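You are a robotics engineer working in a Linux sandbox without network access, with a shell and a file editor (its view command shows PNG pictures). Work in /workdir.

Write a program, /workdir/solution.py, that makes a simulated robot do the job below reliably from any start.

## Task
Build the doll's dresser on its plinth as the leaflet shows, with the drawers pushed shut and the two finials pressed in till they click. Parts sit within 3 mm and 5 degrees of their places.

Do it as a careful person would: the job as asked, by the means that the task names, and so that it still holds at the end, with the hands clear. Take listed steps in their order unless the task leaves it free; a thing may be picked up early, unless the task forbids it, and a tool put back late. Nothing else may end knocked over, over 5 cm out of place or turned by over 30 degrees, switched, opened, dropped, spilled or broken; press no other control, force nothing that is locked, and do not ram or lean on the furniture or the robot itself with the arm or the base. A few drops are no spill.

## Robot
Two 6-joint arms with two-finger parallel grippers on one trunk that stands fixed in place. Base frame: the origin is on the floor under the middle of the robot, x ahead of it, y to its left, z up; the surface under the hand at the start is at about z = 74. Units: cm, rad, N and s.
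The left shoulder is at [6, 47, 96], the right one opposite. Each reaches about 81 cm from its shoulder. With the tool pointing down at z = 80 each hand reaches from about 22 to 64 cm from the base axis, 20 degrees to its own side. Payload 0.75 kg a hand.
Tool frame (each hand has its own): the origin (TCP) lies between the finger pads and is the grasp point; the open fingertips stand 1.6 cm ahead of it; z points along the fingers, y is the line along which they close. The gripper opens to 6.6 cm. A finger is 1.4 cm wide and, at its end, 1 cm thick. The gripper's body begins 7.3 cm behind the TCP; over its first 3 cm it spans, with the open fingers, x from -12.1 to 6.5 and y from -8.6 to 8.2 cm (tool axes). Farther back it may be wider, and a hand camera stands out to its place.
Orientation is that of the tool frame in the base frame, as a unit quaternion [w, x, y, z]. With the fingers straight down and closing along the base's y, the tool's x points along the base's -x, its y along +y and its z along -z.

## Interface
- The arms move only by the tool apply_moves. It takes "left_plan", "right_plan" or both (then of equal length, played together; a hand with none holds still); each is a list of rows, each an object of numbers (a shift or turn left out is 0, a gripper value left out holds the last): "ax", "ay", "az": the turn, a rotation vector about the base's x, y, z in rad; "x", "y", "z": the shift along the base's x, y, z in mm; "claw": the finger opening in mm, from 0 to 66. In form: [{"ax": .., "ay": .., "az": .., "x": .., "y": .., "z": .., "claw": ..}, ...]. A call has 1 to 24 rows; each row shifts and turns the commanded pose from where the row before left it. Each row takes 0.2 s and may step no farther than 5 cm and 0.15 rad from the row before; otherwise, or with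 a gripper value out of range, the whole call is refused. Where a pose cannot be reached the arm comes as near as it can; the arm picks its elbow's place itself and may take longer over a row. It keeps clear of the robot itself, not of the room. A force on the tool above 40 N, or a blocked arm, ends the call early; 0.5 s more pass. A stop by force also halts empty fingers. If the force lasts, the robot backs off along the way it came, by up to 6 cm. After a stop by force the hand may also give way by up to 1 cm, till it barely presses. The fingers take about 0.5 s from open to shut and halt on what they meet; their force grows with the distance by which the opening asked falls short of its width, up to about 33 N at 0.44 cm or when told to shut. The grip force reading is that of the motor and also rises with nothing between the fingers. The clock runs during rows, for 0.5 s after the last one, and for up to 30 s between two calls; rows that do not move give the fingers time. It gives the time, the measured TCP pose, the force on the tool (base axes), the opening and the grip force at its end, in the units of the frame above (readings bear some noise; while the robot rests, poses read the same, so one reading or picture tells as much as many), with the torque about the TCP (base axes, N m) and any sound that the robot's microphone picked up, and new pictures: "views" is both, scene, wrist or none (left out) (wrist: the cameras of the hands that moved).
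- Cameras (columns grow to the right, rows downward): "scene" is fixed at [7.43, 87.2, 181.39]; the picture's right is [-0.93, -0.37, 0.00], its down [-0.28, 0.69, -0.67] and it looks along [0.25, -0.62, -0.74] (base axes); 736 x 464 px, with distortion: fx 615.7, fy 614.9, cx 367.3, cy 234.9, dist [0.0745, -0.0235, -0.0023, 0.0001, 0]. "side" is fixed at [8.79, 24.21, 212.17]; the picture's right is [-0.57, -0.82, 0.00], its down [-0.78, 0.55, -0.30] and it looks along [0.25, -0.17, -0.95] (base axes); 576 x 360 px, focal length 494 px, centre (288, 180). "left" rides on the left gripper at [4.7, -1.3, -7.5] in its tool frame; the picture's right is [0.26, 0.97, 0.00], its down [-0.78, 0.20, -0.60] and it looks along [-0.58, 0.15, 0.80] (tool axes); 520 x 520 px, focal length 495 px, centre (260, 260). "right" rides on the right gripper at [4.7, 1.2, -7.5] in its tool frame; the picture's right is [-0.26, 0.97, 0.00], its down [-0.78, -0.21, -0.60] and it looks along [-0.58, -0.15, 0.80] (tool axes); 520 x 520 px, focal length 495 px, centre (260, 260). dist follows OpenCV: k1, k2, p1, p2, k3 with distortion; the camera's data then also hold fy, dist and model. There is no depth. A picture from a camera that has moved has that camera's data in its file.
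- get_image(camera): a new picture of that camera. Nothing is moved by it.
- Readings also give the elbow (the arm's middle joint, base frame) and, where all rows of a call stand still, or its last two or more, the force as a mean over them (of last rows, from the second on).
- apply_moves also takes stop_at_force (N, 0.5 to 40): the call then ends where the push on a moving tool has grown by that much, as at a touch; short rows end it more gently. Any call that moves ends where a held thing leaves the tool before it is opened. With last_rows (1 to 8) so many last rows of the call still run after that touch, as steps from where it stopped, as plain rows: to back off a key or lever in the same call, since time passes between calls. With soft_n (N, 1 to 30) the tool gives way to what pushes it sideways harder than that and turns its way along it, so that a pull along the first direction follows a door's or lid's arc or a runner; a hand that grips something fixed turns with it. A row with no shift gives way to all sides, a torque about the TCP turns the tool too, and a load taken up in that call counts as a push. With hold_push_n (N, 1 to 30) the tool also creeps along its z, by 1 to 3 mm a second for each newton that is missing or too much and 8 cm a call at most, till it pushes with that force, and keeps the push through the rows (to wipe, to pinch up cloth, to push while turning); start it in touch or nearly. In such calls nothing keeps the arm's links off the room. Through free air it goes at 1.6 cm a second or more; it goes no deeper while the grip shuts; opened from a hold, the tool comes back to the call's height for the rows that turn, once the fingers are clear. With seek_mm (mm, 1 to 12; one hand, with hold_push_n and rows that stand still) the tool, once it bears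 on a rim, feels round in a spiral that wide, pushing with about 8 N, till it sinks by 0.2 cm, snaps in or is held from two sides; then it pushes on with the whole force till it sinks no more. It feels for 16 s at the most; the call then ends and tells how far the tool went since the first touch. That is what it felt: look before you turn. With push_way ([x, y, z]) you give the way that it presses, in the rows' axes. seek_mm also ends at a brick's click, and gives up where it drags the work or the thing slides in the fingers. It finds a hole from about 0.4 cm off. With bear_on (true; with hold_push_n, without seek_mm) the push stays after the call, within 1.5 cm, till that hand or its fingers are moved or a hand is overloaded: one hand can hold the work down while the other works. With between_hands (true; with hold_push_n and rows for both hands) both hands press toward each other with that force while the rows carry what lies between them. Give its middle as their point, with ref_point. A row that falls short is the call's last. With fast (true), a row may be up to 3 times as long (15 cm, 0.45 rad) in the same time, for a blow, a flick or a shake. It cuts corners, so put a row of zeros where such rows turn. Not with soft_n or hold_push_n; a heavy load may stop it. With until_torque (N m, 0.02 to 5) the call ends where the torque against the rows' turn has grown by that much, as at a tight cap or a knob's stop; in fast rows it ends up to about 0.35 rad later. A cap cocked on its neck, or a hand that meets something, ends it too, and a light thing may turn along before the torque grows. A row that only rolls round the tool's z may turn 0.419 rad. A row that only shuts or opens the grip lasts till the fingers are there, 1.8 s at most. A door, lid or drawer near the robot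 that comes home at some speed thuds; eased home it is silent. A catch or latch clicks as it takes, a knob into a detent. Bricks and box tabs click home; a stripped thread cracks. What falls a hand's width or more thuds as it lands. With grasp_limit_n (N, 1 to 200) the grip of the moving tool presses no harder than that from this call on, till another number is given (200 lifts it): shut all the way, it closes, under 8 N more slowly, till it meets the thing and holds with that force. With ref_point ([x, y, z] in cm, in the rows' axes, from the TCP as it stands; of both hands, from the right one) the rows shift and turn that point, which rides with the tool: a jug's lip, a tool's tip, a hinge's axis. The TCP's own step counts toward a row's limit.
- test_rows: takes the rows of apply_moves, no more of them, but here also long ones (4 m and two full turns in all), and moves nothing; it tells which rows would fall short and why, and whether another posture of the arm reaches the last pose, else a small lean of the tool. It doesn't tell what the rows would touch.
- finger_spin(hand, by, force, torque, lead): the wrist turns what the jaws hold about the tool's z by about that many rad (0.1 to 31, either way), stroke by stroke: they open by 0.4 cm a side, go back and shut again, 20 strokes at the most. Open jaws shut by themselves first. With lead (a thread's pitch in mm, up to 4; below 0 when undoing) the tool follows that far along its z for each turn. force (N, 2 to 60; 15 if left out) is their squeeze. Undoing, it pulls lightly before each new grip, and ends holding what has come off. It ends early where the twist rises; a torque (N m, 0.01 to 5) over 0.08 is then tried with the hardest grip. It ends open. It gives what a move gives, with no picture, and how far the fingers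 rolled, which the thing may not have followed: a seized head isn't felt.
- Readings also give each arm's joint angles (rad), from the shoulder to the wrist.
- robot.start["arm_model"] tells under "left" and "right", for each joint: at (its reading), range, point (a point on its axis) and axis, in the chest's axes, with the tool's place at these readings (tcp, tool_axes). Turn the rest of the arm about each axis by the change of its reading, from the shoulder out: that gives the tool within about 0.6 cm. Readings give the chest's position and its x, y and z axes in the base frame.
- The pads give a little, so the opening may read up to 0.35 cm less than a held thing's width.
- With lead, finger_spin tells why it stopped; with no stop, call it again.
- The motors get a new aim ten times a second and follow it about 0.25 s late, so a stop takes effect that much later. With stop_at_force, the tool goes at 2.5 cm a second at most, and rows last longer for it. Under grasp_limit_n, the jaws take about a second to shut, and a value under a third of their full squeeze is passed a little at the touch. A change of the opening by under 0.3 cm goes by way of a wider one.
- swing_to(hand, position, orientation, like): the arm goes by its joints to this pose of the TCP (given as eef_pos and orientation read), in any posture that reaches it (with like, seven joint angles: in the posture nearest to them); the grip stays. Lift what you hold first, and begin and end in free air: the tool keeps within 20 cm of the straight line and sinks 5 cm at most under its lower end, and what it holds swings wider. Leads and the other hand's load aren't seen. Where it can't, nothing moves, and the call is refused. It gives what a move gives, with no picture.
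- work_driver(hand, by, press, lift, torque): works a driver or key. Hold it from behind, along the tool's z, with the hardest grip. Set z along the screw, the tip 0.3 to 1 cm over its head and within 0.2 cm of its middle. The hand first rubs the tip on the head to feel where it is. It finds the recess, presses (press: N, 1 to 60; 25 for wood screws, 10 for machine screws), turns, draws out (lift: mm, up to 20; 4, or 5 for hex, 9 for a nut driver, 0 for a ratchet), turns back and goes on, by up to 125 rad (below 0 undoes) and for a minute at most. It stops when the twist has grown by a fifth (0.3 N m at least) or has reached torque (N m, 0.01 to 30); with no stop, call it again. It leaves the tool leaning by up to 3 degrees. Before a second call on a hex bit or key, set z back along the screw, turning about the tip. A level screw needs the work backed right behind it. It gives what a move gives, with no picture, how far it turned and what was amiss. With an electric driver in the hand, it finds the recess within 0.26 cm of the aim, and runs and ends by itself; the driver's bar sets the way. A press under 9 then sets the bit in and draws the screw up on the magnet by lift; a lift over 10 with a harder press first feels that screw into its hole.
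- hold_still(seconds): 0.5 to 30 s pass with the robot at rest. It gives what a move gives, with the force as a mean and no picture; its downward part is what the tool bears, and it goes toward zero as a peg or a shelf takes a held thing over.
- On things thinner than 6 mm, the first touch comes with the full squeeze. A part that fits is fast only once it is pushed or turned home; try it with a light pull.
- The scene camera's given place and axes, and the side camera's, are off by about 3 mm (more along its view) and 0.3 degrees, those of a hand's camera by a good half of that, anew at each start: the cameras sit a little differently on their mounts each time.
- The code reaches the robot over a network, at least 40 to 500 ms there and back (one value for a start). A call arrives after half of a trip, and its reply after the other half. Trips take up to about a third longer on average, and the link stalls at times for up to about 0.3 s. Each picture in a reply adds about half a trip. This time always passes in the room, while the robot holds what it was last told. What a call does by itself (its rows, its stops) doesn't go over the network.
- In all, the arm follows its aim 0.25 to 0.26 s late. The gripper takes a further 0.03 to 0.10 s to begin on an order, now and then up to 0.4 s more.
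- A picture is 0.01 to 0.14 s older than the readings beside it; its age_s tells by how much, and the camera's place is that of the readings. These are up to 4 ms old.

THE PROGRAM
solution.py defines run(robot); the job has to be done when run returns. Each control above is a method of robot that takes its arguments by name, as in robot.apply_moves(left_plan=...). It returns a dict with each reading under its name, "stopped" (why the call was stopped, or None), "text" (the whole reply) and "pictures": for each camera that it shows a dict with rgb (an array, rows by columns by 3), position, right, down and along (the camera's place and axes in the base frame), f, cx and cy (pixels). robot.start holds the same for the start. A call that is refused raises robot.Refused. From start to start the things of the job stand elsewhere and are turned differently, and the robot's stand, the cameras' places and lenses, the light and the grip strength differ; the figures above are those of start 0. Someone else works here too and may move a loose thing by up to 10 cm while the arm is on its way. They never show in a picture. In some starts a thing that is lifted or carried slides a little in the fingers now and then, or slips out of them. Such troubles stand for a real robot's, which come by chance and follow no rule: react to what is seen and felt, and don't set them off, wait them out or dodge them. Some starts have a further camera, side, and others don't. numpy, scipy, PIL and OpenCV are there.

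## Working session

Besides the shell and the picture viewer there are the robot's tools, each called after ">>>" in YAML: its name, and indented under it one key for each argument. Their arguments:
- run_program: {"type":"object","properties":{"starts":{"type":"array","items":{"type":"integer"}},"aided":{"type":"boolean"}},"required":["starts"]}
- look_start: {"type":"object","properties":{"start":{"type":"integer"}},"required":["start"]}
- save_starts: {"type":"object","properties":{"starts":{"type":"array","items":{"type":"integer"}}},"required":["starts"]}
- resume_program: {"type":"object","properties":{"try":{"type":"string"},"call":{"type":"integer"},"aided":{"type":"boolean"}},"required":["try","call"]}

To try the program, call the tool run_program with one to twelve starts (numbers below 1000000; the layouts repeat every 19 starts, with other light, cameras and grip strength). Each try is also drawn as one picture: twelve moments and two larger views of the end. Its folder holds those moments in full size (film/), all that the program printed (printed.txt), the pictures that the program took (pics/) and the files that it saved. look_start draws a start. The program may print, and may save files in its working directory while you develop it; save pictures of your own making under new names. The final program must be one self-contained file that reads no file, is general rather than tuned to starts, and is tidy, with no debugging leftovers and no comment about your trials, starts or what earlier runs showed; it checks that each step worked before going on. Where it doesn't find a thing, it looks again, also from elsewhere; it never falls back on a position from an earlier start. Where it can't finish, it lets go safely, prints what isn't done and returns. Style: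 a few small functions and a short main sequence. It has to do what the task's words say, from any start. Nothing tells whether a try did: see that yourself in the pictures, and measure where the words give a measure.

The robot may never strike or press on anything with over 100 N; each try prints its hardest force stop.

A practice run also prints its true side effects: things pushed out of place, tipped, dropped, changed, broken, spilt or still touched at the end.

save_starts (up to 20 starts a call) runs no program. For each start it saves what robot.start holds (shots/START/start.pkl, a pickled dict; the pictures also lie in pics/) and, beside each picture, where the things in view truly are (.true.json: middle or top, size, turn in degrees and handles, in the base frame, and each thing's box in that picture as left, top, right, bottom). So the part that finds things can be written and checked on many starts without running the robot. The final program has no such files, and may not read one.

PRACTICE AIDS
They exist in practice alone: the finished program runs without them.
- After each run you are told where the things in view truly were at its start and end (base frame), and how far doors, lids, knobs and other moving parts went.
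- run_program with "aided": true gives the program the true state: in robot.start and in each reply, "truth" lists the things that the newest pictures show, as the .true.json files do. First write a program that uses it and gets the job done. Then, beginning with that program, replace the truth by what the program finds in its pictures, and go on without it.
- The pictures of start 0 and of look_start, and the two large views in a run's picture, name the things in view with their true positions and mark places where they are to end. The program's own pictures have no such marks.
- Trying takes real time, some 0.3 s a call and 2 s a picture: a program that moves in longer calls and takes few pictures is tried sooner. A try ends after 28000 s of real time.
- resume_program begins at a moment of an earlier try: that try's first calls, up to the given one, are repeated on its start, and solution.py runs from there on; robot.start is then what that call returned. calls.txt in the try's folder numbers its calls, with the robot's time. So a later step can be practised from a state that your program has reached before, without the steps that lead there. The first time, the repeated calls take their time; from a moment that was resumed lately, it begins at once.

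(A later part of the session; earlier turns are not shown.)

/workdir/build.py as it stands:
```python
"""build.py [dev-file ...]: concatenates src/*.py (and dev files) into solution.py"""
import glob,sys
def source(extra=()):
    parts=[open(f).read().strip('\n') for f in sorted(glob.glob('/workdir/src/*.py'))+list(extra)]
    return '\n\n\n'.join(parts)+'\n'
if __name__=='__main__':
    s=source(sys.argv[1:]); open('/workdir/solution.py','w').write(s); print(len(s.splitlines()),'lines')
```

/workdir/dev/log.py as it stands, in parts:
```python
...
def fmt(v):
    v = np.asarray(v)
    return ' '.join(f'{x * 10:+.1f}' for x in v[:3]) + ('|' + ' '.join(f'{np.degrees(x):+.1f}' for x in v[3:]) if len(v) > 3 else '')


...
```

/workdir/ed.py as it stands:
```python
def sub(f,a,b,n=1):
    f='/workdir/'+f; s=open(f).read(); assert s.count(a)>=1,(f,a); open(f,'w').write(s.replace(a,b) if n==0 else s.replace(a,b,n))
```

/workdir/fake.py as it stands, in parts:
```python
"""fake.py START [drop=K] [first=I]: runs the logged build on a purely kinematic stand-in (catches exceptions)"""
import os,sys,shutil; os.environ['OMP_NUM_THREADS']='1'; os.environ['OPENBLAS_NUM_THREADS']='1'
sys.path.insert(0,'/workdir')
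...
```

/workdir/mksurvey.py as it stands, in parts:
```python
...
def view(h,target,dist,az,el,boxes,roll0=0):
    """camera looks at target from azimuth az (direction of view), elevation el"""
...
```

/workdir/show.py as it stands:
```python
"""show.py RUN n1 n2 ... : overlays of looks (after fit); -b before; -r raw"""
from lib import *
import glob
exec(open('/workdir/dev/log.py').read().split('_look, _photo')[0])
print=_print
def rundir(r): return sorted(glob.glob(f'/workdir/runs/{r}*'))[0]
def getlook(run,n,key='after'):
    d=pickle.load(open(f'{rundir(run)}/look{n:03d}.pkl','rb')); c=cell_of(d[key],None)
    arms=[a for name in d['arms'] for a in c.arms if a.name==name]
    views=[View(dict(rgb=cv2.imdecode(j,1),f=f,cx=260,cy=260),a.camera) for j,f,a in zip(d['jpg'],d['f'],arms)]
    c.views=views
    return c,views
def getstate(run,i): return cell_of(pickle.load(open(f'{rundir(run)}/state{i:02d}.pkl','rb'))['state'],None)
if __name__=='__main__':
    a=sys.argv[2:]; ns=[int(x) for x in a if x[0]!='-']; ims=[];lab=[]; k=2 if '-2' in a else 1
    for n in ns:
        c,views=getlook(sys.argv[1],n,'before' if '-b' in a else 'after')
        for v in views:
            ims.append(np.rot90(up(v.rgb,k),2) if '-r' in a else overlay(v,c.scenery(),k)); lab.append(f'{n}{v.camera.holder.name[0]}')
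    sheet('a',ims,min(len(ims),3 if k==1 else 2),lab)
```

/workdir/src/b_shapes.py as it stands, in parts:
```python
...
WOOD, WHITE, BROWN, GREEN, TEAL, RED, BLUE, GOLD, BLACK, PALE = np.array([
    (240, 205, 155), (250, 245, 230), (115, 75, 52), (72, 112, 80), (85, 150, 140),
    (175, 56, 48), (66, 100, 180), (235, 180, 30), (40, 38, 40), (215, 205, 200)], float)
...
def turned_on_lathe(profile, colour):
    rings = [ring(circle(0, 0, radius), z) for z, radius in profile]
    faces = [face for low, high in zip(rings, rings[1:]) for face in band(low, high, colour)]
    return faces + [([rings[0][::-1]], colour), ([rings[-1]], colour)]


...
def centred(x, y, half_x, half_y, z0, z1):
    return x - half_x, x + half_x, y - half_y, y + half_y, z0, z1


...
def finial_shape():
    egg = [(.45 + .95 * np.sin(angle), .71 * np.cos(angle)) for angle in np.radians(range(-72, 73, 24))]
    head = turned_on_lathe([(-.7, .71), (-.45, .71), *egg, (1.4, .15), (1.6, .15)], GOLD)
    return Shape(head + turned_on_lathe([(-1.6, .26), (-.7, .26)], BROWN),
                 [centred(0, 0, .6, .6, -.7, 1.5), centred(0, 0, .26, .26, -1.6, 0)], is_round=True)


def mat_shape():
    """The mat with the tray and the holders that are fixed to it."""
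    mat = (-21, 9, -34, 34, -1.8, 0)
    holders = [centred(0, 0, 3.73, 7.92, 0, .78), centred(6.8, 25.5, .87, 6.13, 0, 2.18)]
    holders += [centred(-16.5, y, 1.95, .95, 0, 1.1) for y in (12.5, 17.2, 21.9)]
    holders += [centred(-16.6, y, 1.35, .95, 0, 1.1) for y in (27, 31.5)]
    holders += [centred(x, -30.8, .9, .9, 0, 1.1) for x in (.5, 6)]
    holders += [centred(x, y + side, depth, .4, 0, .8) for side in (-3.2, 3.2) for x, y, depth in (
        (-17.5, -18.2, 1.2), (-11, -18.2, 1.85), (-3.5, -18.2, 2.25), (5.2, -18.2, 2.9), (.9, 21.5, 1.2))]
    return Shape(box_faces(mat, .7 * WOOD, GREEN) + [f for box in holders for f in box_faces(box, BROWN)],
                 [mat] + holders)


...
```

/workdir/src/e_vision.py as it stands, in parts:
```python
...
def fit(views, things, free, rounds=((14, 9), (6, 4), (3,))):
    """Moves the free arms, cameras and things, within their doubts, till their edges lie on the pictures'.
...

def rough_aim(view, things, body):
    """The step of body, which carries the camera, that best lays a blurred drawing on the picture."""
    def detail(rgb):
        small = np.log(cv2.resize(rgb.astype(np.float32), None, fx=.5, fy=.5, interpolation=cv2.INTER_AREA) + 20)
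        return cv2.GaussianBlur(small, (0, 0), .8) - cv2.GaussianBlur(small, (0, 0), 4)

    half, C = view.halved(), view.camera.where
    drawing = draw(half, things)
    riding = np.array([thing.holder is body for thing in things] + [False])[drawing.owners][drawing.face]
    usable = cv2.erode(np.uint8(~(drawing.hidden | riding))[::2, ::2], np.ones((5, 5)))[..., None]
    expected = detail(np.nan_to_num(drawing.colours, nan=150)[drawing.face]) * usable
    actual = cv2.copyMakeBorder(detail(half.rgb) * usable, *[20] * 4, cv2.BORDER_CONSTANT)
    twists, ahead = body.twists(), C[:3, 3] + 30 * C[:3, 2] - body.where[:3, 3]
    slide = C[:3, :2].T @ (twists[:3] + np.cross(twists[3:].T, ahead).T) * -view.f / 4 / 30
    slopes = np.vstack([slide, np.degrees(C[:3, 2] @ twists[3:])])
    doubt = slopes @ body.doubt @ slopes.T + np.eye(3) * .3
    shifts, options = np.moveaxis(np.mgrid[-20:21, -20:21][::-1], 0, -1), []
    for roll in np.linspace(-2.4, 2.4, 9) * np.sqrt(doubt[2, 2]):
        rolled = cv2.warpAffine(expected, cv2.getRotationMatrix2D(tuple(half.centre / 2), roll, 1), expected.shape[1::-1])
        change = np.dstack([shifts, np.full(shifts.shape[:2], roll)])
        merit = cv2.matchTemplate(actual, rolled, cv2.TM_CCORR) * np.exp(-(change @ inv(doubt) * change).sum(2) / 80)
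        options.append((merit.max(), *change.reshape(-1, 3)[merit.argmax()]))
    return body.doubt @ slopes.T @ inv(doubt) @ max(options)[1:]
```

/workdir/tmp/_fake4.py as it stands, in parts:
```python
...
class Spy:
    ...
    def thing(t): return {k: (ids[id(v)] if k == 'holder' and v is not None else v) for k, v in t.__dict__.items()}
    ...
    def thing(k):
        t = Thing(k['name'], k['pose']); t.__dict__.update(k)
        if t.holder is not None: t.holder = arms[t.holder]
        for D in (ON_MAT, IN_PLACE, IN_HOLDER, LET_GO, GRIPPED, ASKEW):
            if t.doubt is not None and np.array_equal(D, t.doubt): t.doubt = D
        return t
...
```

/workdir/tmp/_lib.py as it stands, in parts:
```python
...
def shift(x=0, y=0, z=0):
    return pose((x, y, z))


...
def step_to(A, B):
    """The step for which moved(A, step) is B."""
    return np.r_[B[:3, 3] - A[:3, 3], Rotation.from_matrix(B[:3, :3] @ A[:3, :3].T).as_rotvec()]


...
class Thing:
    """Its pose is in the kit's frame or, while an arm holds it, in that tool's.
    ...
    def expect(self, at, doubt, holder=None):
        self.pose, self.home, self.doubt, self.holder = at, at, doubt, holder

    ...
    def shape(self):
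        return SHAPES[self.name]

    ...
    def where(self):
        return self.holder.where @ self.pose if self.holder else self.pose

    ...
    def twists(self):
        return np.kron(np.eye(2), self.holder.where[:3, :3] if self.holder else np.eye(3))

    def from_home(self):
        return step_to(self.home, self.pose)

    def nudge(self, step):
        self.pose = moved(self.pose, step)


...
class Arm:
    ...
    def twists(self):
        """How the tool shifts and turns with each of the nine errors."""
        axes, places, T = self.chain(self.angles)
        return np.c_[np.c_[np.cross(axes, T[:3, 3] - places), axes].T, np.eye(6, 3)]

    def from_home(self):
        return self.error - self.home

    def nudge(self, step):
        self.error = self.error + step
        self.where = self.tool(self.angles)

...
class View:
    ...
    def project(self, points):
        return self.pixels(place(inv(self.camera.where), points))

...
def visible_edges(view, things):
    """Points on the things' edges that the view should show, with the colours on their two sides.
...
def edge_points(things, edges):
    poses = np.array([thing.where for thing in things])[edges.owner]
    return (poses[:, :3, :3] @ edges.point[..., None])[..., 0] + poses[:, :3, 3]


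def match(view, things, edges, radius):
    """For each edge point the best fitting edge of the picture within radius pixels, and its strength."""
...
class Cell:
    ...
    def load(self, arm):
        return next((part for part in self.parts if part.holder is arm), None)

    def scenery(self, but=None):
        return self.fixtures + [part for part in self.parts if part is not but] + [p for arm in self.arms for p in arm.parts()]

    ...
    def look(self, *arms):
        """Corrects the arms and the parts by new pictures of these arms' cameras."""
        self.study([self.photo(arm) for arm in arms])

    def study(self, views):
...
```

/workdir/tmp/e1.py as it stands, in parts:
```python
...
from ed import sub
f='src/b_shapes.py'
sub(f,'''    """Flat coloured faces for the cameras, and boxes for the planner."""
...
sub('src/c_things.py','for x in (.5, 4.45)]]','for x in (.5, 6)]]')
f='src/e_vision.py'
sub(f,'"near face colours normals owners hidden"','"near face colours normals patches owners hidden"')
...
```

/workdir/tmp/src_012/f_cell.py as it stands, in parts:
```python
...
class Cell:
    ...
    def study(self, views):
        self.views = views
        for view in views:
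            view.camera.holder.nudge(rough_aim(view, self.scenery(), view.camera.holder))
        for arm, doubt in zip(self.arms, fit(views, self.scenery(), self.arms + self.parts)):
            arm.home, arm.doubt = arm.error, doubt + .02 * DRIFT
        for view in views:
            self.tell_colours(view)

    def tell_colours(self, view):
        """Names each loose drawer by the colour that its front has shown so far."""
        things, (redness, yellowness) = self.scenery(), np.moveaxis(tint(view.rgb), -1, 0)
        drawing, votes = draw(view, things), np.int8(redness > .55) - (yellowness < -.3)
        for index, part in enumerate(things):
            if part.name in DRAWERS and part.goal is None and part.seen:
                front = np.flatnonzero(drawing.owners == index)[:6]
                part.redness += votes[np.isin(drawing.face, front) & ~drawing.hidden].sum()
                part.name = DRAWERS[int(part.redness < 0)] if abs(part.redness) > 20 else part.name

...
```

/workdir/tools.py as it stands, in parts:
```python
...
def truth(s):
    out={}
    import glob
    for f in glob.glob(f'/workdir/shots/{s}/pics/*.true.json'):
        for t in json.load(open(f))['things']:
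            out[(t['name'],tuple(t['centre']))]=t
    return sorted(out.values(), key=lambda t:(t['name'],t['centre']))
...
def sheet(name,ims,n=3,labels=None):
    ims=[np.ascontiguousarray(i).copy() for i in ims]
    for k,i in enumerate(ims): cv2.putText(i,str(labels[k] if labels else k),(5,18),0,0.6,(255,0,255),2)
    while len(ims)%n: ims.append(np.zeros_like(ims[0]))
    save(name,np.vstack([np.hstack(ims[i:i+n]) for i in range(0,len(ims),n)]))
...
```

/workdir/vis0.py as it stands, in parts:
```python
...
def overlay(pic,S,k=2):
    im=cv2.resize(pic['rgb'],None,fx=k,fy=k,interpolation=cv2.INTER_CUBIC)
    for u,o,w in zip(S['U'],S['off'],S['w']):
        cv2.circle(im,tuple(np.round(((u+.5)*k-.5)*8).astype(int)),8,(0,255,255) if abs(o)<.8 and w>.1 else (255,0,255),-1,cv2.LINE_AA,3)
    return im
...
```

View /workdir/tmp/a.png

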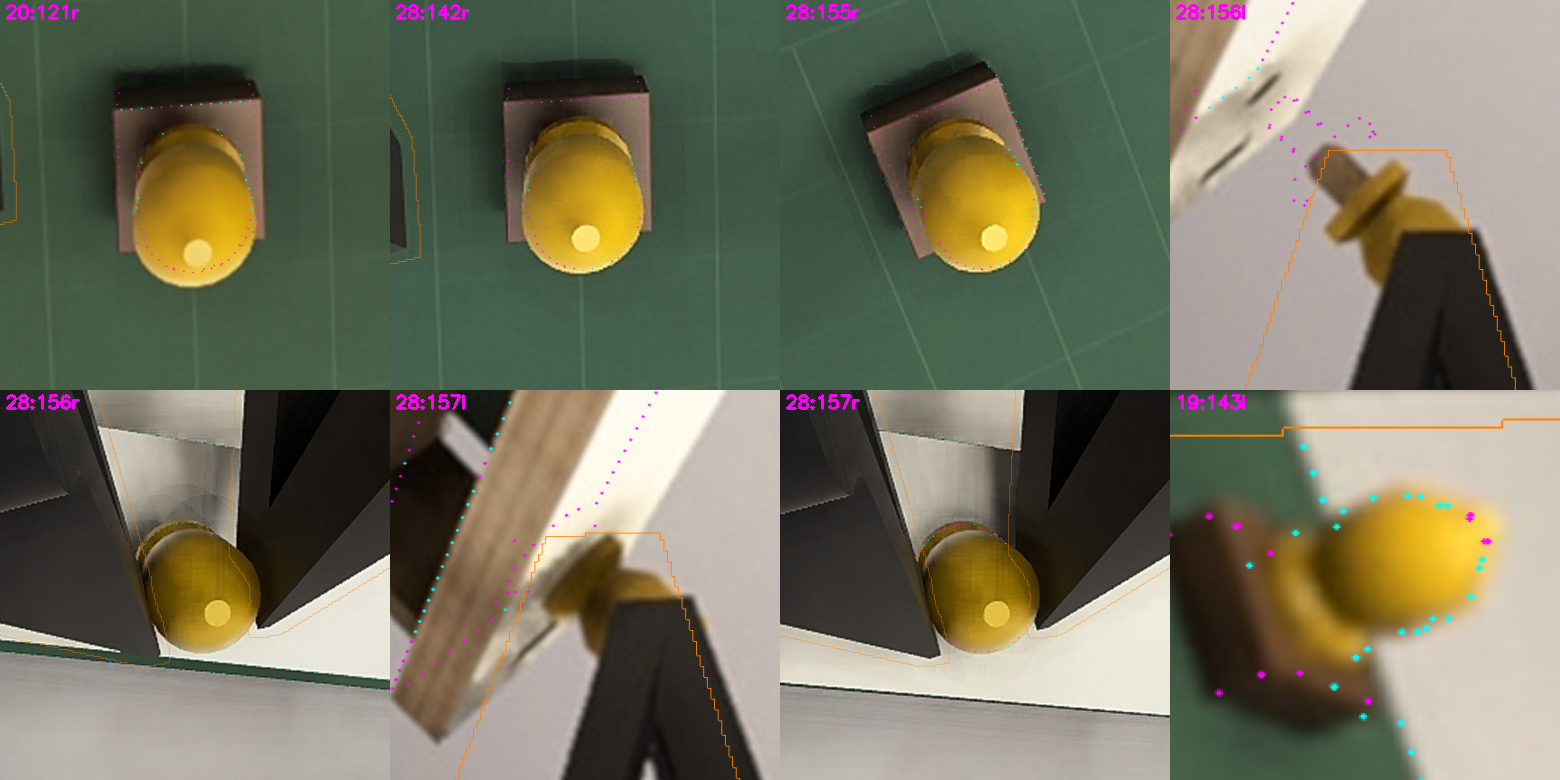

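```bash
cd /workdir && python3 show.py 012_start28 155 156 157 && python3 - <<'EOF'
from lib import *
for s in (0,4,14):
    print([ {k:v for k,v in t.items() if k!='box'} for t in truth(s) if 'finial' in t['name'] or 'holder' in t['name']])
EOF
grep -n -A12 'look156' runs/012_start28/log.txt | cut -c1-200
```

```text
[{'name': 'finial', 'centre': [54.5, -23.3, 78.3], 'size': [1.4, 1.4, 3.2], 'yaw': -90.0, 'tilt': 0, 'foot_top_z': [76.7, 79.9]}]
[{'name': 'finial', 'centre': [49.5, -13.3, 78.3], 'size': [1.4, 1.4, 3.2], 'yaw': -90.0, 'tilt': 0, 'foot_top_z': [76.7, 79.9]}]
[{'name': 'finial', 'centre': [49.5, -28.3, 78.3], 'size': [1.4, 1.4, 3.2], 'yaw': -90.0, 'tilt': 0, 'foot_top_z': [76.7, 79.9]}]
729:[722 1517s]  look156 l +1.8 -2.4 +7.2|-0.3 +0.9 -0.7 r -1.0 -0.8 -0.6|-0.2 -0.3 -0.1 all 391/614
730-[722 1517s]      finial 13/28 togo 2.12 off -1.0 -1.1 +21.2|+0.3 -1.8 +0.3 changed -0.2 +0.0 -0.3|+0.0 +1.6 +0.0 true-est +1.4 +0.1 -0.8 yaw -61 tilt 1
731-[723 1523s]        r move +1.3 +1.2 -8.4 miss +0.9 +2.2 +4.7|+0.5 -0.0 +0.1 F [-1.6, -1.4, 2.3] open 1.28/20.7 
732-[724 1525s]        r move -0.9 -2.2 -4.7 miss -0.5 +0.2 +0.7|+0.2 +0.1 +0.0 F [-1.6, -1.4, 0.7] open 1.28/20.6 
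733-[725 1527s]    !! apply_moves None ['heard: snap'] 
734-[725 1527s]        r move +0.5 -0.2 -8.7 miss +0.1 -0.3 -1.9|+0.2 +0.2 -0.4 F [2.4, 1.8, 5.1] open 1.28/20.6 push 1.5
735-[727 1527s]  look157 l +0.6 +0.8 -0.8|+0.3 +0.1 +0.2 r -0.0 +0.2 +0.5|-0.0 -0.1 +0.0 all 303/561
736-[727 1527s]      finial 12/31 togo 0.32 off -0.3 -0.1 +3.2|+0.4 -0.5 -0.4 changed +0.2 +0.1 -0.1|+0.0 +0.7 +0.0 true-est +1.3 -0.9 -1.8 yaw -62 tilt 3
737-[727 1527s]    MISHAP in fit_in the finial is not to be seen in the right hand
738-[727 1527s] PRINT Trying again: the finial is not to be seen in the right hand.
739-[727 1527s] recover 
740-[728 1533s]        r move -0.0 -0.0 +16.2 miss -0.1 -0.1 -2.4|-0.2 +0.2 -0.1 F [0.3, -0.8, -7.6] open 1.28/20.5 
741-[730 1533s]  look158 l +0.5 -0.0 -0.8|+0.1 +0.0 +0.0 r -0.2 +0.8 -0.4|+0.1 +0.1 +0.1 all 210/682 MISSED cornice 21/277
```

View /workdir/tmp/a.png

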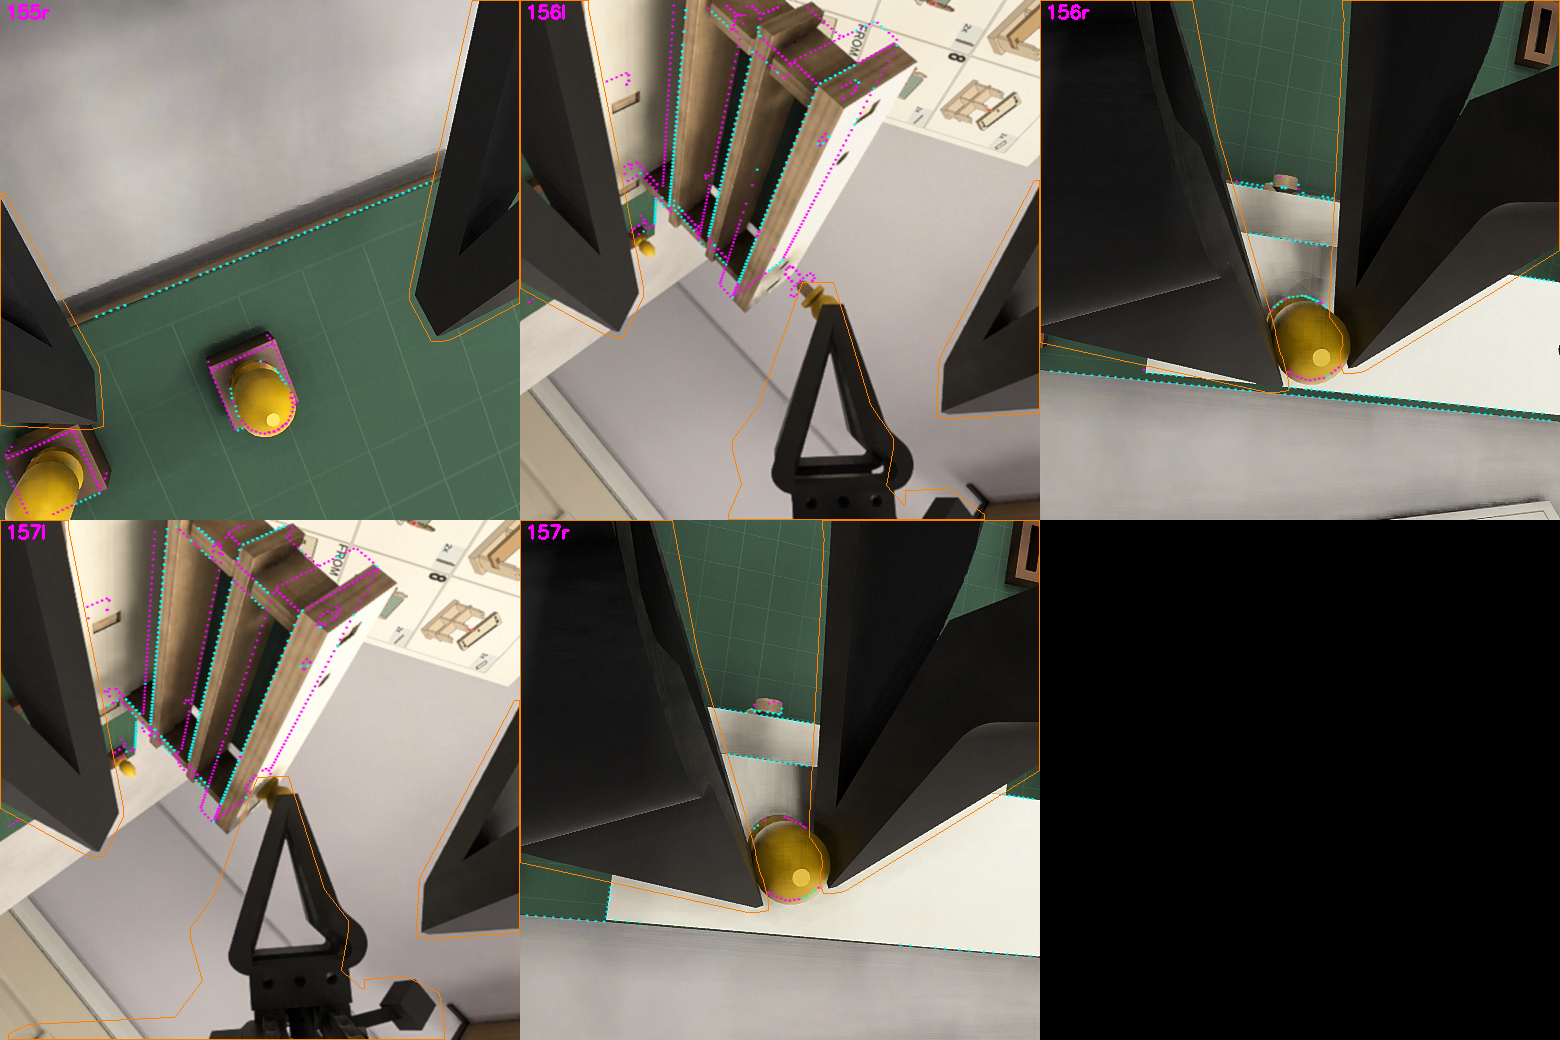

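```bash
cd /workdir && cat > tmp/t50.py <<'EOF'
import os,sys; os.environ['OMP_NUM_THREADS']='1'; os.environ['OPENBLAS_NUM_THREADS']='1'; sys.path.insert(0,'/workdir')
from show import *
import multiprocessing
cv2.setNumThreads(1)
def one(f):
    run=f.split('/')[-2]; n=int(f[-7:-4]); c,views=getlook(run,n); out=[]; fin=[]
    c.parts=[p for p in c.parts if p.name!='finial' or p.holder]
    c.parts+=[Thing('finial',shift(x,-30.8,1.8),IN_HOLDER) for x in (.5,6)] if not any(p.name=='finial' for p in c.parts) else []
    for v in views:
        th=c.scenery(); e=visible_edges(v,th); t,w=match(v,th,e,4); P=edge_points(th,e); at=v.project(P)
        m=((t-at)*e.normal).sum(1); hit=(abs(m)<1.3)&(w>.05)
        out.append((run,n,v.camera.holder.name,(e.clarity*hit).sum(),e.clarity.sum()))
        d=norm(P-v.camera.where[:3,3],axis=1)
        near=(abs(P[:,1]+30.8)<1.2)&(P[:,0]>-1)&(P[:,0]<7.5)&(w>.2)&(d<42)
        if (e.clarity*hit).sum()>max(200,.75*e.clarity.sum()):
            N=np.c_[e.normal,np.zeros(len(P))]@v.camera.where[:3,:3].T
            fin+=[(th[o].name,p-(.5 if p[0]<3 else 6,-30.8,0),nn,mm*dd/495,p[0]<3) for o,p,nn,mm,dd in zip(e.owner[near],P[near],N[near],m[near],d[near])]
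    return out,fin
if __name__=='__main__':
    fs=sorted(glob.glob('/workdir/runs/012*/look*.pkl'))
    with multiprocessing.Pool(2) as P: res=P.map(one,fs)
    pickle.dump(res,open('/workdir/tmp/t50.pkl','wb'))
EOF
time python3 tmp/t50.py && python3 - <<'EOF'
import pickle,numpy as np
np.set_printoptions(linewidth=200,suppress=True,precision=3)
res=pickle.load(open('/workdir/tmp/t50.pkl','rb'))
V=[v for o,_ in res for v in o]; r=np.array([v[3]/(v[4]+1e-9) for v in V]); n=np.array([v[4] for v in V])
print(len(V),np.histogram(r,np.arange(0,1.01,.1))[0], np.percentile(n,[1,5,25,50,75]))
print([(v[0][-2:],v[1],v[2][0],round(v[3]),round(v[4])) for v,x in zip(V,r) if x<.55])
F=[f for _,o in res for f in o]
for name in('finial','mat'):
    G=[f for f in F if f[0]==name]; P=np.array([f[1] for f in G]); N=np.array([f[2] for f in G]); m=np.array([f[3] for f in G]); first=np.array([f[4] for f in G])
    print(name,len(G),first.sum())
    for z in np.unique(P[:,2].round(1)):
        k=P[:,2].round(1)==z
        if k.sum()<15: continue
        rad=(N[k,:2]*P[k,:2]).sum(1)/np.maximum(np.linalg.norm(P[k,:2],axis=1),1e-6)
        print(' z',z,k.sum(),'median out',np.median(m[k]).round(3),'Nz',N[k,2].mean().round(2),'fit r,z',np.linalg.lstsq(np.c_[rad,N[k,2]],m[k],rcond=None)[0])
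EOF
```

```text
1883 [  8   4   8   6  20  48 104 320 982 383] [ 79.477 205.19  386.742 563.132 788.81 ]
[('19', 63, 'l', 35, 294), ('19', 68, 'l', 42, 103), ('19', 144, 'r', 125, 256), ('19', 157, 'r', 135, 250), ('20', 44, 'l', 218, 525), ('20', 51, 'l', 13, 99), ('20', 52, 'l', 156, 301), ('20', 53, 'l', 27, 239), ('20', 54, 'l', 20, 182), ('20', 121, 'r', 49, 191), ('20', 134, 'r', 47, 170), ('23', 28, 'l', 182, 350), ('23', 32, 'l', 170, 359), ('23', 41, 'l', 182, 356), ('23', 47, 'l', 185, 354), ('23', 49, 'l', 164, 343), ('23', 54, 'l', 220, 425), ('23', 58, 'l', 159, 346), ('23', 62, 'l', 143, 334), ('23', 63, 'l', 123, 356), ('23', 66, 'l', 242, 514), ('24', 48, 'l', 70, 237), ('24', 52, 'l', 201, 450), ('26', 37, 'l', 211, 386), ('26', 41, 'l', 192, 471), ('26', 43, 'l', 226, 590), ('26', 44, 'l', 224, 582), ('28', 47, 'l', 192, 368), ('28', 58, 'l', 87, 168), ('28', 111, 'r', 51, 104), ('28', 119, 'r', 41, 86), ('28', 128, 'r', 152, 300), ('28', 129, 'l', 458, 911), ('28', 129, 'r', 154, 287), ('28', 142, 'r', 46, 188), ('28', 155, 'r', 36, 178), ('28', 156, 'l', 233, 451), ('28', 157, 'l', 231, 481), ('28', 158, 'l', 165, 480), ('28', 158, 'r', 48, 199), ('28', 160, 'r', 59, 205), ('28', 161, 'r', 44, 197), ('28', 162, 'r', 112, 232), ('28', 163, 'r', 96, 206), ('34', 37, 'r', 29, 584), ('34', 38, 'r', 32, 522), ('34', 39, 'r', 26, 515), ('34', 40, 'r', 26, 518), ('34', 41, 'r', 33, 531), ('34', 42, 'r', 32, 528), ('34', 43, 'r', 34, 534), ('34', 44, 'r', 36, 581), ('34', 53, 'l', 71, 228), ('34', 54, 'l', 375, 923), ('34', 54, 'r', 201, 520), ('34', 64, 'l', 247, 487), ('34', 76, 'l', 260, 490), ('35', 88, 'l', 253, 616), ('35', 89, 'l', 254, 622), ('37', 28, 'l', 144, 271), ('37', 30, 'l', 148, 272), ('37', 34, 'l', 122, 252), ('37', 35, 'l', 139, 303), ('37',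 61, 'l', 374, 686)]
finial 3014 1838
 z 1.2 87 median out 0.058 Nz -0.01 fit r,z [0.022 0.051]
 z 1.4 509 median out 0.016 Nz 0.0 fit r,z [ 0.015 -0.082]
 z 1.7 65 median out 0.009 Nz -0.42 fit r,z [0.072 0.123]
 z 1.9 22 median out 0.047 Nz -0.73 fit r,z [-0.132 -0.161]
 z 2.1 213 median out 0.013 Nz -0.13 fit r,z [0.024 0.067]
 z 2.2 280 median out -0.002 Nz -0.09 fit r,z [0.009 0.023]
 z 2.3 21 median out -0.001 Nz 0.06 fit r,z [ 0.011 -0.011]
 z 2.4 327 median out 0.026 Nz 0.13 fit r,z [0.019 0.077]
 z 2.6 290 median out 0.078 Nz 0.14 fit r,z [0.075 0.039]
 z 2.8 405 median out 0.09 Nz 0.36 fit r,z [0.094 0.026]
 z 3.0 443 median out 0.086 Nz 0.37 fit r,z [ 0.11 -0.02]
 z 3.1 259 median out 0.116 Nz 0.57 fit r,z [0.137 0.05 ]
 z 3.3 60 median out 0.153 Nz -0.01 fit r,z [ 0.178 -0.27 ]
mat 2200 1410
 z 0.2 37 median out 0.058 Nz -0.02 fit r,z [ 0.057 -0.067]
 z 0.3 148 median out 0.05 Nz 0.0 fit r,z [ 0.054 -0.039]
 z 0.6 36 median out 0.054 Nz 0.04 fit r,z [0.063 0.027]
 z 0.8 162 median out 0.074 Nz 0.05 fit r,z [ 0.114 -0.182]
 z 0.9 32 median out 0.043 Nz -0.02 fit r,z [0.106 0.041]
 z 1.1 1746 median out 0.064 Nz 0.08 fit r,z [ 0.107 -0.058]
real	0m48.402s
user	1m28.546s
sys	0m5.412s
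```

```bash
cd /workdir && python3 - <<'EOF'
from ed import sub
f='src/b_shapes.py'
sub(f,'''    egg = [(.45 + .95 * np.sin(angle), .71 * np.cos(angle)) for angle in np.radians(range(-72, 73, 24))]
    head = turned_on_lathe([(-.7, .71), (-.45, .71), *egg, (1.4, .15), (1.6, .15)], GOLD)''','''    egg = [(.55 + np.sin(angle), .72 * np.cos(angle)) for angle in np.radians(range(-72, 73, 24))]
    head = turned_on_lathe([(-.7, .72), (-.45, .72), *egg, (1.6, .2)], GOLD)''')
sub(f,'centred(x, -30.8, .9, .9, 0, 1.1)','centred(x, -30.8, .95, .95, 0, 1.1)')
EOF
cat > tmp/t51.py <<'EOF'
import pickle,numpy as np
np.set_printoptions(linewidth=200,suppress=True,precision=3)
res=pickle.load(open('/workdir/tmp/t50.pkl','rb'))
F=[f for _,o in res for f in o]
for name in('finial','mat'):
    G=[f for f in F if f[0]==name]; P=np.array([f[1] for f in G]); N=np.array([f[2] for f in G]); m=np.array([f[3] for f in G]); first=np.array([f[4] for f in G])
    print(name,len(G),first.sum())
    for z in np.unique(P[:,2].round(1)):
        k=P[:,2].round(1)==z
        if k.sum()<15: continue
        print(' z',z,k.sum(),'median out',np.median(m[k]).round(3),'Nz',N[k,2].mean().round(2))
EOF
python3 tmp/t50.py; python3 tmp/t51.py
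cat > tmp/ml.py <<'EOF'
"""ml.py [-r|-2|-b] run:look[l|r] ..."""
import sys,re; sys.path.insert(0,'/workdir')
from show import *
ims=[];lab=[]; k=2 if '-2' in sys.argv else 1
for a in [x for x in sys.argv[1:] if x[0]!='-']:
    run,n=a.split(':'); which=n.lstrip('0123456789'); n=int(n.rstrip('lr'))
    c,views=getlook(run,n,'before' if '-b' in sys.argv or '-s' in sys.argv else 'after')
    if '-s' in sys.argv: c.study(views)
    for v in views:
        if which and v.camera.holder.name[0]!=which: continue
        ims.append(np.rot90(up(v.rgb,k),2) if '-r' in sys.argv else overlay(v,c.scenery(),k)); lab.append(f'{run[-2:]}:{n}{v.camera.holder.name[0]}')
sheet('a',ims,min(len(ims),3 if k==1 else 2),lab)
EOF
python3 tmp/ml.py 012_start19:63l 012_start19:68l 012_start20:44l 012_start20:53l 012_start24:48l 012_start28:47l
```

```text
finial 3416 2039
 z 1.2 106 median out 0.043 Nz -0.01
 z 1.4 600 median out 0.009 Nz -0.01
 z 1.8 68 median out 0.043 Nz -0.41
 z 1.9 21 median out 0.055 Nz -0.65
 z 2.1 266 median out 0.006 Nz -0.13
 z 2.4 318 median out -0.009 Nz -0.1
 z 2.5 21 median out -0.013 Nz 0.07
 z 2.6 361 median out 0.012 Nz 0.12
 z 2.8 337 median out 0.041 Nz 0.12
 z 2.9 441 median out 0.02 Nz 0.34
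 z 3.1 552 median out 0.002 Nz 0.37
 z 3.2 279 median out 0.015 Nz 0.55
mat 3059 2035
 z 0.2 30 median out -0.014 Nz -0.02
 z 0.3 154 median out -0.012 Nz 0.0
 z 0.6 41 median out -0.006 Nz 0.06
 z 0.8 158 median out 0.009 Nz 0.03
 z 0.9 38 median out -0.01 Nz -0.01
 z 1.1 2602 median out 0.009 Nz 0.07
```

View /workdir/tmp/a.png

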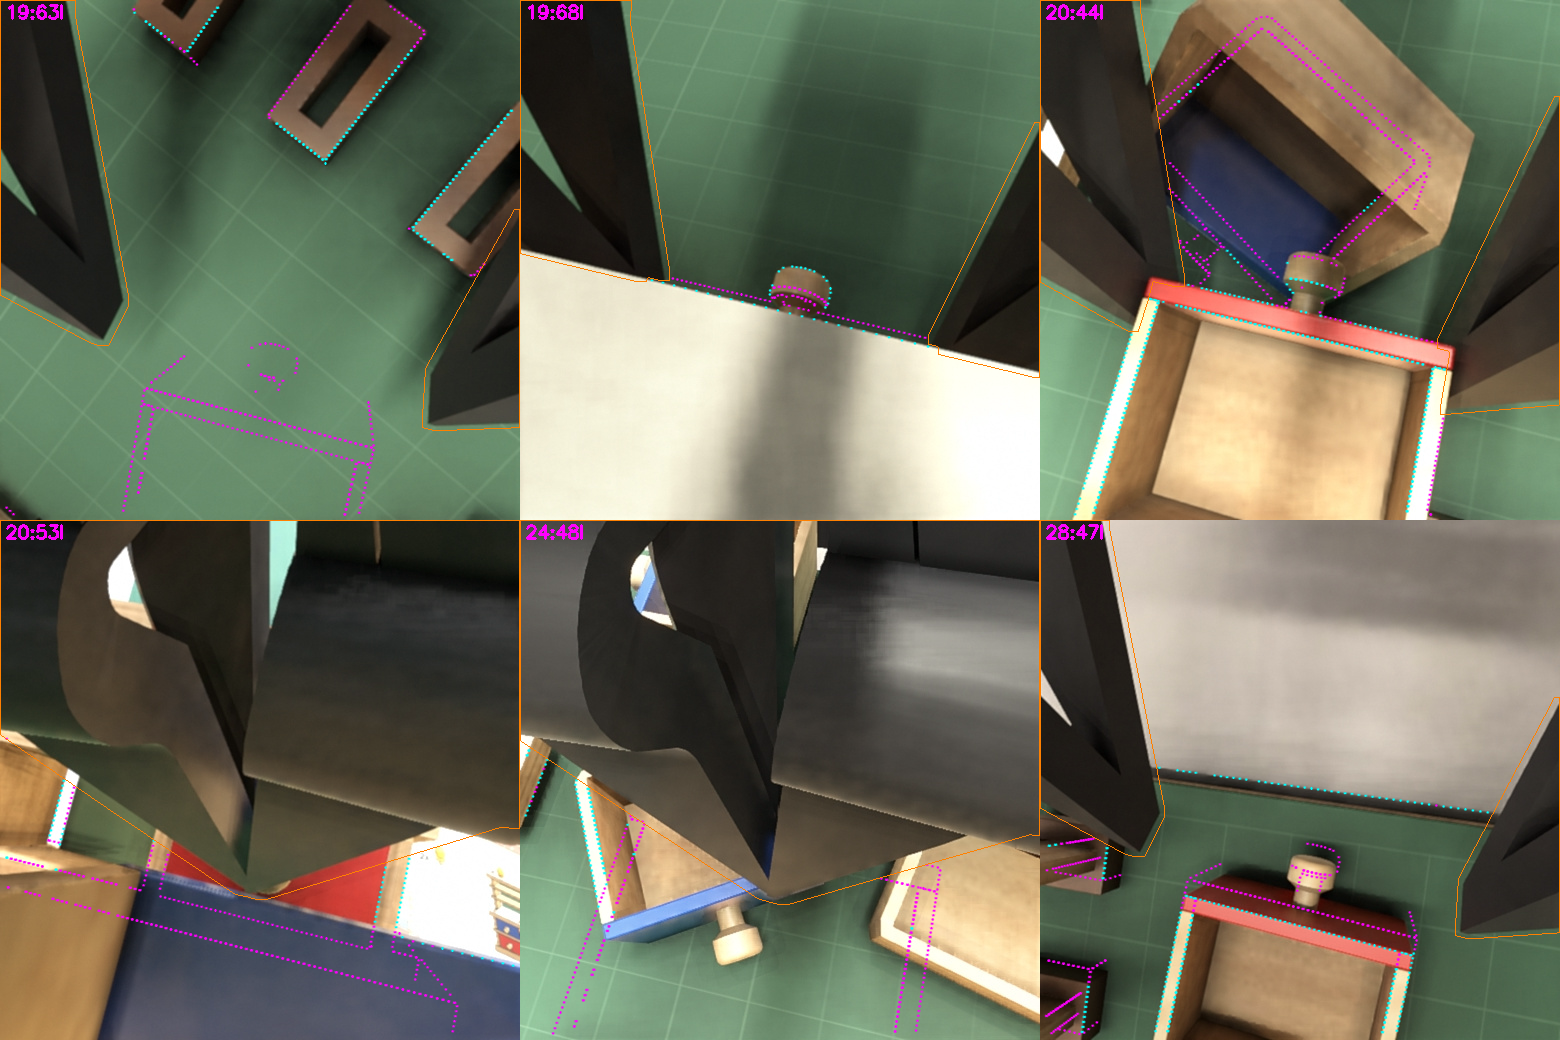

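```bash
cd /workdir && python3 - <<'EOF'
from ed import sub
f='src/e_vision.py'
sub(f,'''def rough_aim(view, things, body):
    """The step of body, which carries the camera, that best lays a blurred drawing on the picture."""''','''def rough_aims(view, things, body):
    """Steps of body, which carries the camera, that lay a blurred drawing on the picture; the best first."""''')
sub(f,'''    shifts, options = np.moveaxis(np.mgrid[-20:21, -20:21][::-1], 0, -1), []
    for roll in np.linspace(-2.4, 2.4, 9) * np.sqrt(doubt[2, 2]):
        rolled = cv2.warpAffine(expected, cv2.getRotationMatrix2D(tuple(half.centre / 2), roll, 1), expected.shape[1::-1])
        change = np.dstack([shifts, np.full(shifts.shape[:2], roll)])
        merit = cv2.matchTemplate(actual, rolled, cv2.TM_CCORR) * np.exp(-(change @ inv(doubt) * change).sum(2) / 80)
        options.append((merit.max(), *change.reshape(-1, 3)[merit.argmax()]))
    return body.doubt @ slopes.T @ inv(doubt) @ max(options)[1:]
''','''    rolls = np.linspace(-2.4, 2.4, 9) * np.sqrt(doubt[2, 2])
    changes = np.array([(x, y, roll) for roll in rolls for y in range(-20, 21) for x in range(-20, 21)])
    rolled = [cv2.warpAffine(expected, cv2.getRotationMatrix2D(tuple(half.centre / 2), roll, 1), expected.shape[1::-1])
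              for roll in rolls]
    merit = np.ravel([cv2.matchTemplate(actual, drawn, cv2.TM_CCORR) for drawn in rolled])
    merit *= np.exp(-(changes @ inv(doubt) * changes).sum(1) / 80)
    for _ in range(8):
        best = changes[merit.argmax()]
        merit[norm((changes - best)[:, :2], axis=1) < 4] = -np.inf
        yield body.doubt @ slopes.T @ inv(doubt) @ best
''')
f='src/f_cell.py'
sub(f,'''        for view in views:
            view.camera.holder.nudge(rough_aim(view, self.scenery(), view.camera.holder))
''','''        for view in views:
            self.align(view)
''')
sub(f,'''    def tell_colours(self, view):''','''    def align(self, view):
        """Lays the drawing on a picture by the arm that took it, from several beginnings if it fits poorly."""
        arm, things, options = view.camera.holder, self.scenery(), []
        for error in [arm.error + step for step in rough_aims(view, things, arm)]:
            arm.nudge(error - arm.error)
            fit([view], things, [arm], ((12, 7), (4, 3)))
            found, in_view = np.sum([(thing.edges_found, thing.edges_in_view) for thing in things], 0)
            options.append(((2.5 * found - in_view) - .05 * in_view * bool(options), arm.error))
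            if found > .7 * in_view:
                break
        arm.nudge(max(options, key=lambda option: option[0])[1] - arm.error)

    def tell_colours(self, view):''')
EOF
cat > tmp/t52.py <<'EOF'
"""t52.py RUNGLOB stride: re-study looks; compare per-view hit ratios and the pose changes with the logged result"""
import os,sys; os.environ['OMP_NUM_THREADS']='1'; os.environ['OPENBLAS_NUM_THREADS']='1'; sys.path.insert(0,'/workdir')
from show import *
import multiprocessing
cv2.setNumThreads(1)
def score(c,v):
    th=c.scenery(); e=visible_edges(v,th); t,w=match(v,th,e,3); m=((t-v.project(edge_points(th,e)))*e.normal).sum(1)
    return (e.clarity*((abs(m)<1.3)&(w>.05))).sum(),e.clarity.sum()
def fix(c):
    for p in c.parts:
        if p.name=='finial' and not p.holder and abs(p.home[0,3]-4.45)<.1: p.expect(shift(6,-30.8,1.8),IN_HOLDER)
def one(f):
    run=f.split('/')[-2]; n=int(f[-7:-4]); c0,v0=getlook(run,n); c,v=getlook(run,n,'before'); fix(c); fix(c0); t=time.time(); c.study(v); t=time.time()-t
    return [(run[-2:],n,a.camera.holder.name[0],*score(c0,a),*score(c,b),norm(step_to(a.camera.holder.where,b.camera.holder.where)[:3]),t) for a,b in zip(v0,v)]
if __name__=='__main__':
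    fs=sorted(glob.glob(f'/workdir/runs/{sys.argv[1]}*/look*.pkl'))[::int(sys.argv[2])]
    with multiprocessing.Pool(2) as P: R=[r for o in P.map(one,fs,4) for r in o]
    A=np.array([r[3:] for r in R]); print(len(R),'time',A[:,-1].mean(),A[:,-1].max(),'old',np.histogram(A[:,0]/(A[:,1]+1e-6),np.arange(0,1.01,.1))[0],'new',np.histogram(A[:,2]/(A[:,3]+1e-6),np.arange(0,1.01,.1))[0])
    for r in R:
        if r[7]>.2 or abs(r[3]/(r[4]+1)-r[5]/(r[6]+1))>.1: print(r[0],r[1],r[2],f'{r[3]:.0f}/{r[4]:.0f} -> {r[5]:.0f}/{r[6]:.0f} moved {r[7]:.2f}')
EOF
time python3 tmp/t52.py 012 1
```

```text
1883 time 0.9323873283124894 3.369312286376953 old [  8   4   4   6  21  36  89 231 869 615] new [  9   3   2   8  14  33  90 229 869 626]
19 15 l 248/334 -> 270/325 moved 0.21
19 95 l 241/418 -> 388/437 moved 0.02
19 119 r 166/265 -> 169/217 moved 0.04
19 139 l 212/287 -> 221/316 moved 1.33
19 139 r 690/851 -> 602/881 moved 0.07
19 144 r 174/260 -> 224/282 moved 0.12
19 157 r 162/232 -> 209/239 moved 0.11
20 97 l 169/207 -> 136/205 moved 0.00
20 134 r 67/163 -> 122/165 moved 0.17
24 23 r 287/406 -> 320/391 moved 0.04
24 47 l 195/283 -> 239/263 moved 0.02
24 52 l 201/450 -> 183/456 moved 0.34
28 47 l 193/368 -> 278/324 moved 0.34
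28 118 r 61/92 -> 85/100 moved 0.03
28 119 r 41/86 -> 82/88 moved 0.14
28 123 r 79/93 -> 89/92 moved 0.00
28 124 r 83/94 -> 62/91 moved 0.02
28 128 r 153/300 -> 174/292 moved 0.25
28 155 r 68/161 -> 119/164 moved 0.19
28 156 l 235/452 -> 241/462 moved 0.22
28 156 r 159/181 -> 195/199 moved 0.04
28 157 r 57/76 -> 68/76 moved 0.01
28 158 r 53/201 -> 76/98 moved 0.18
34 31 l 184/250 -> 210/251 moved 0.07
34 35 r 495/676 -> 411/681 moved 0.02
34 37 l 826/927 -> 849/941 moved 0.33
34 37 r 33/584 -> 32/481 moved 1.41
35 52 l 96/139 -> 105/142 moved 1.31
35 54 l 98/123 -> 108/155 moved 0.50
35 55 l 106/118 -> 65/104 moved 0.40
37 17 l 306/396 -> 279/393 moved 0.45
37 26 r 313/422 -> 254/418 moved 0.03
37 28 l 148/271 -> 171/276 moved 0.22
37 28 r 289/444 -> 311/385 moved 0.02
37 30 l 151/272 -> 161/246 moved 0.23
37 30 r 268/427 -> 327/388 moved 0.02
37 34 l 122/252 -> 123/223 moved 0.23
real	9m18.816s
user	17m51.994s
sys	0m36.307s
```

```bash
cd /workdir && cat > tmp/t53.py <<'EOF'
import sys; sys.path.insert(0,'/workdir')
from show import *
for a in sys.argv[1:]:
    run,n=a.split(':'); k=n[-1]; c,views=getlook(run,int(n[:-1]),'before'); v=[v for v in views if v.camera.holder.name[0]==k][0]
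    arm=v.camera.holder; things=c.scenery(); T0=arm.where; e0=arm.error
    print(a,'doubt sd',fmt(np.sqrt(np.diag(arm.twists()@arm.doubt@arm.twists().T))))
    for error in [arm.error + step for step in rough_aims(v, things, arm)]:
        arm.nudge(error-arm.error); s=fmt(step_to(T0,arm.where)); fit([v],things,[arm],((12,7),(4,3)))
        print('  ',s,' -> ',fmt(step_to(T0,arm.where)),np.sum([(t.edges_found,t.edges_in_view) for t in things],0),'chi2',(arm.from_home()@inv(arm.doubt)@arm.from_home()).round(1))
EOF
python3 tmp/t53.py 012_start28:156l 012_start19:139l 012_start28:47l; python3 tmp/ml.py 012_start19:139 ; cp tmp/a.png tmp/b.png; grep -B14 'look156' runs/012_start28/log.txt | cut -c1-170
```

```text
012_start28:156l doubt sd +4.2 +2.8 +5.7|+1.2 +1.1 +1.0
   -2.4 -1.6 +5.9|-0.7 -1.9 -0.9  ->  -0.2 -1.2 +7.3|-0.4 -0.4 -0.8 [154.28 472.93] chi2 3.5
   +1.7 +0.2 +3.2|-0.3 -1.3 +0.3  ->  +4.5 +1.2 +7.2|-0.3 +1.3 -0.7 [170.75 461.74] chi2 13.4
   +6.9 +2.8 +1.6|-0.2 -0.4 +1.6  ->  +7.5 +7.6 +6.6|+0.2 +2.6 +0.6 [127.72 465.31] chi2 26.6
   -6.5 -3.4 +8.5|-1.1 -2.5 -2.0  ->  -4.4 -6.6 +7.1|-0.8 -2.0 -1.4 [138.96 442.31] chi2 8.7
   +10.8 +4.6 -1.4|+0.4 -0.3 +2.7  ->  +5.0 +8.0 +0.3|-0.2 -0.3 +0.7 [ 75.4  461.27] chi2 9.5
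   +13.6 +6.1 -5.3|+1.2 +0.1 +3.6  ->  +9.9 +5.4 -7.4|+1.2 -1.4 +2.5 [120.04 457.03] chi2 13.7
   +17.3 +8.1 -8.3|+1.9 +0.3 +4.7  ->  +14.3 +8.1 -7.8|+1.6 +0.4 +3.8 [ 91.93 478.61] chi2 17.6
   +5.4 +1.8 -4.8|+1.7 -1.5 +1.7  ->  +9.5 +0.1 -7.7|+0.8 -1.7 +1.7 [150.2  457.68] chi2 14.0
012_start19:139l doubt sd +4.5 +4.3 +6.4|+1.1 +1.3 +1.1
   +0.0 +0.0 +0.0|+0.0 +0.0 +0.0  ->  +0.5 +0.0 +0.5|+0.0 -0.3 -0.1 [ 31.84 288.98] chi2 0.1
   +0.8 -8.1 +6.5|-2.2 -0.3 +0.3  ->  +0.5 +0.0 +0.5|+0.0 -0.3 -0.1 [ 31.84 286.98] chi2 0.1
   +0.0 +4.9 -3.5|+1.3 +0.1 -0.2  ->  +0.5 +0.0 +0.4|+0.0 -0.3 -0.1 [ 31.84 286.98] chi2 0.1
   -0.3 -4.6 +2.6|-1.3 +1.7 +2.6  ->  -1.1 -6.3 +7.7|-1.9 -0.1 -0.1 [ 47.28 305.04] chi2 3.5
   +1.2 +1.3 +0.2|+0.4 -2.0 -2.4  ->  +0.5 +0.0 +0.4|+0.0 -0.3 -0.1 [ 31.84 288.98] chi2 0.1
   +0.1 +9.8 -7.0|+2.6 +0.1 -0.3  ->  +0.5 +0.0 +0.4|+0.0 -0.3 -0.1 [ 31.84 288.98] chi2 0.1
   +0.3 -5.0 +4.6|-1.3 -1.8 -2.2  ->  +0.5 +0.0 +0.4|-0.0 -0.3 -0.1 [ 31.84 287.98] chi2 0.0
   +1.9 -11.5 +10.4|-3.1 -2.4 -1.9  ->  +0.5 +0.0 +0.5|+0.0 -0.3 -0.1 [ 31.84 286.98] chi2 0.1
012_start28:47l doubt sd +4.6 +3.1 +3.4|+0.7 +0.9 +1.1
   -2.4 -1.6 +0.1|-0.4 +0.5 +0.0  ->  -2.2 -2.0 -0.7|-0.2 -0.1 +0.1 [149.73 363.58] chi2 1.3
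   -5.8 -1.3 -2.0|-0.5 +2.1 +2.2  ->  -3.9 -3.6 -7.0|-0.0 +1.3 +0.2 [116.31 348.06] chi2 8.1
   +1.2 -3.0 +3.0|-0.5 -1.1 -2.0  ->  -2.2 -2.0 -0.7|-0.2 -0.0 +0.1 [150.73 365.37] chi2 1.3
   -1.3 +1.7 -0.4|+0.5 -0.7 -2.3  ->  -1.7 +1.6 -0.4|+0.1 +0.2 +0.1 [230.09 304.03] chi2 0.8
   -4.0 +3.6 -3.6|+0.7 +1.1 +0.9  ->  -3.4 -0.1 -6.9|+0.2 +1.5 -0.1 [168.31 306.48] chi2 6.4
   +10.4 -2.5 +4.8|-0.5 -2.0 +0.3  ->  +3.3 -2.5 -1.2|-0.3 -0.3 +0.4 [116.44 361.37] chi2 2.7
   -1.4 -6.9 +4.1|-1.5 -0.2 -1.3  ->  -2.4 -4.2 -0.7|-0.2 -0.3 +0.1 [113.23 370.98] chi2 3.9
   -18.3 -2.4 -3.8|-0.6 +3.5 -0.6  ->  -11.3 -1.2 -1.3|-0.1 +1.1 -2.1 [ 38.28 398.34] chi2 7.4
[705 1458s]      search ['finial'] -> []
[705 1458s] look_down_on -4 38
[707 1466s]  look153 l +0.8 +1.0 +2.0|+0.1 +0.4 +0.3 all 343/367
[707 1466s]      search ['finial'] -> []
[707 1466s] look_down_on -4 -38
[709 1471s]  look154 r +0.9 +0.3 +0.5|+0.1 -0.1 -0.1 all 197/271
[709 1471s]      search ['finial'] -> []
[709 1471s] take finial at [  0.5 -30.8   1.8] right w1.4 at [0.  0.  0.5] z[ 0.12  0.66 -0.74] cam[0.1 0.7 0.7]
[711 1479s]  look155 r -0.0 +0.1 -1.0|-0.0 +0.0 +0.0 all 65/164
[711 1479s]      finial 20/35 at [  0.46 -30.82   1.8 ] [ 0. -0.  0.] changed -0.3 -0.2 +0.0|+0.0 -0.0 +0.0 true-est +0.4 +0.2 -0.0 yaw 0 tilt 0
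[712 1482s]        r move +2.4 +10.9 -14.6 miss +0.5 +0.5 +0.6|+0.3 +0.3 +0.1 F [-8.4, -1.2, 3.5] open 2.41/0.1 
[713 1484s]        r move +1.3 +9.4 -11.8 miss +1.1 +0.6 +0.7|+0.2 -0.3 +0.0 F [-6.0, -1.0, 4.1] open 2.41/0.1 
[715 1490s]        r move +0.0 -0.0 +33.0 miss -0.6 +0.0 -1.1|-0.0 +0.3 +0.0 F [-1.0, 0.3, -4.9] open 1.28/21.3 
[715 1490s] fit_in finial to [ 0.8 -4.  19.1]
[722 1517s]  look156 l +1.8 -2.4 +7.2|-0.3 +0.9 -0.7 r -1.0 -0.8 -0.6|-0.2 -0.3 -0.1 all 391/614
```

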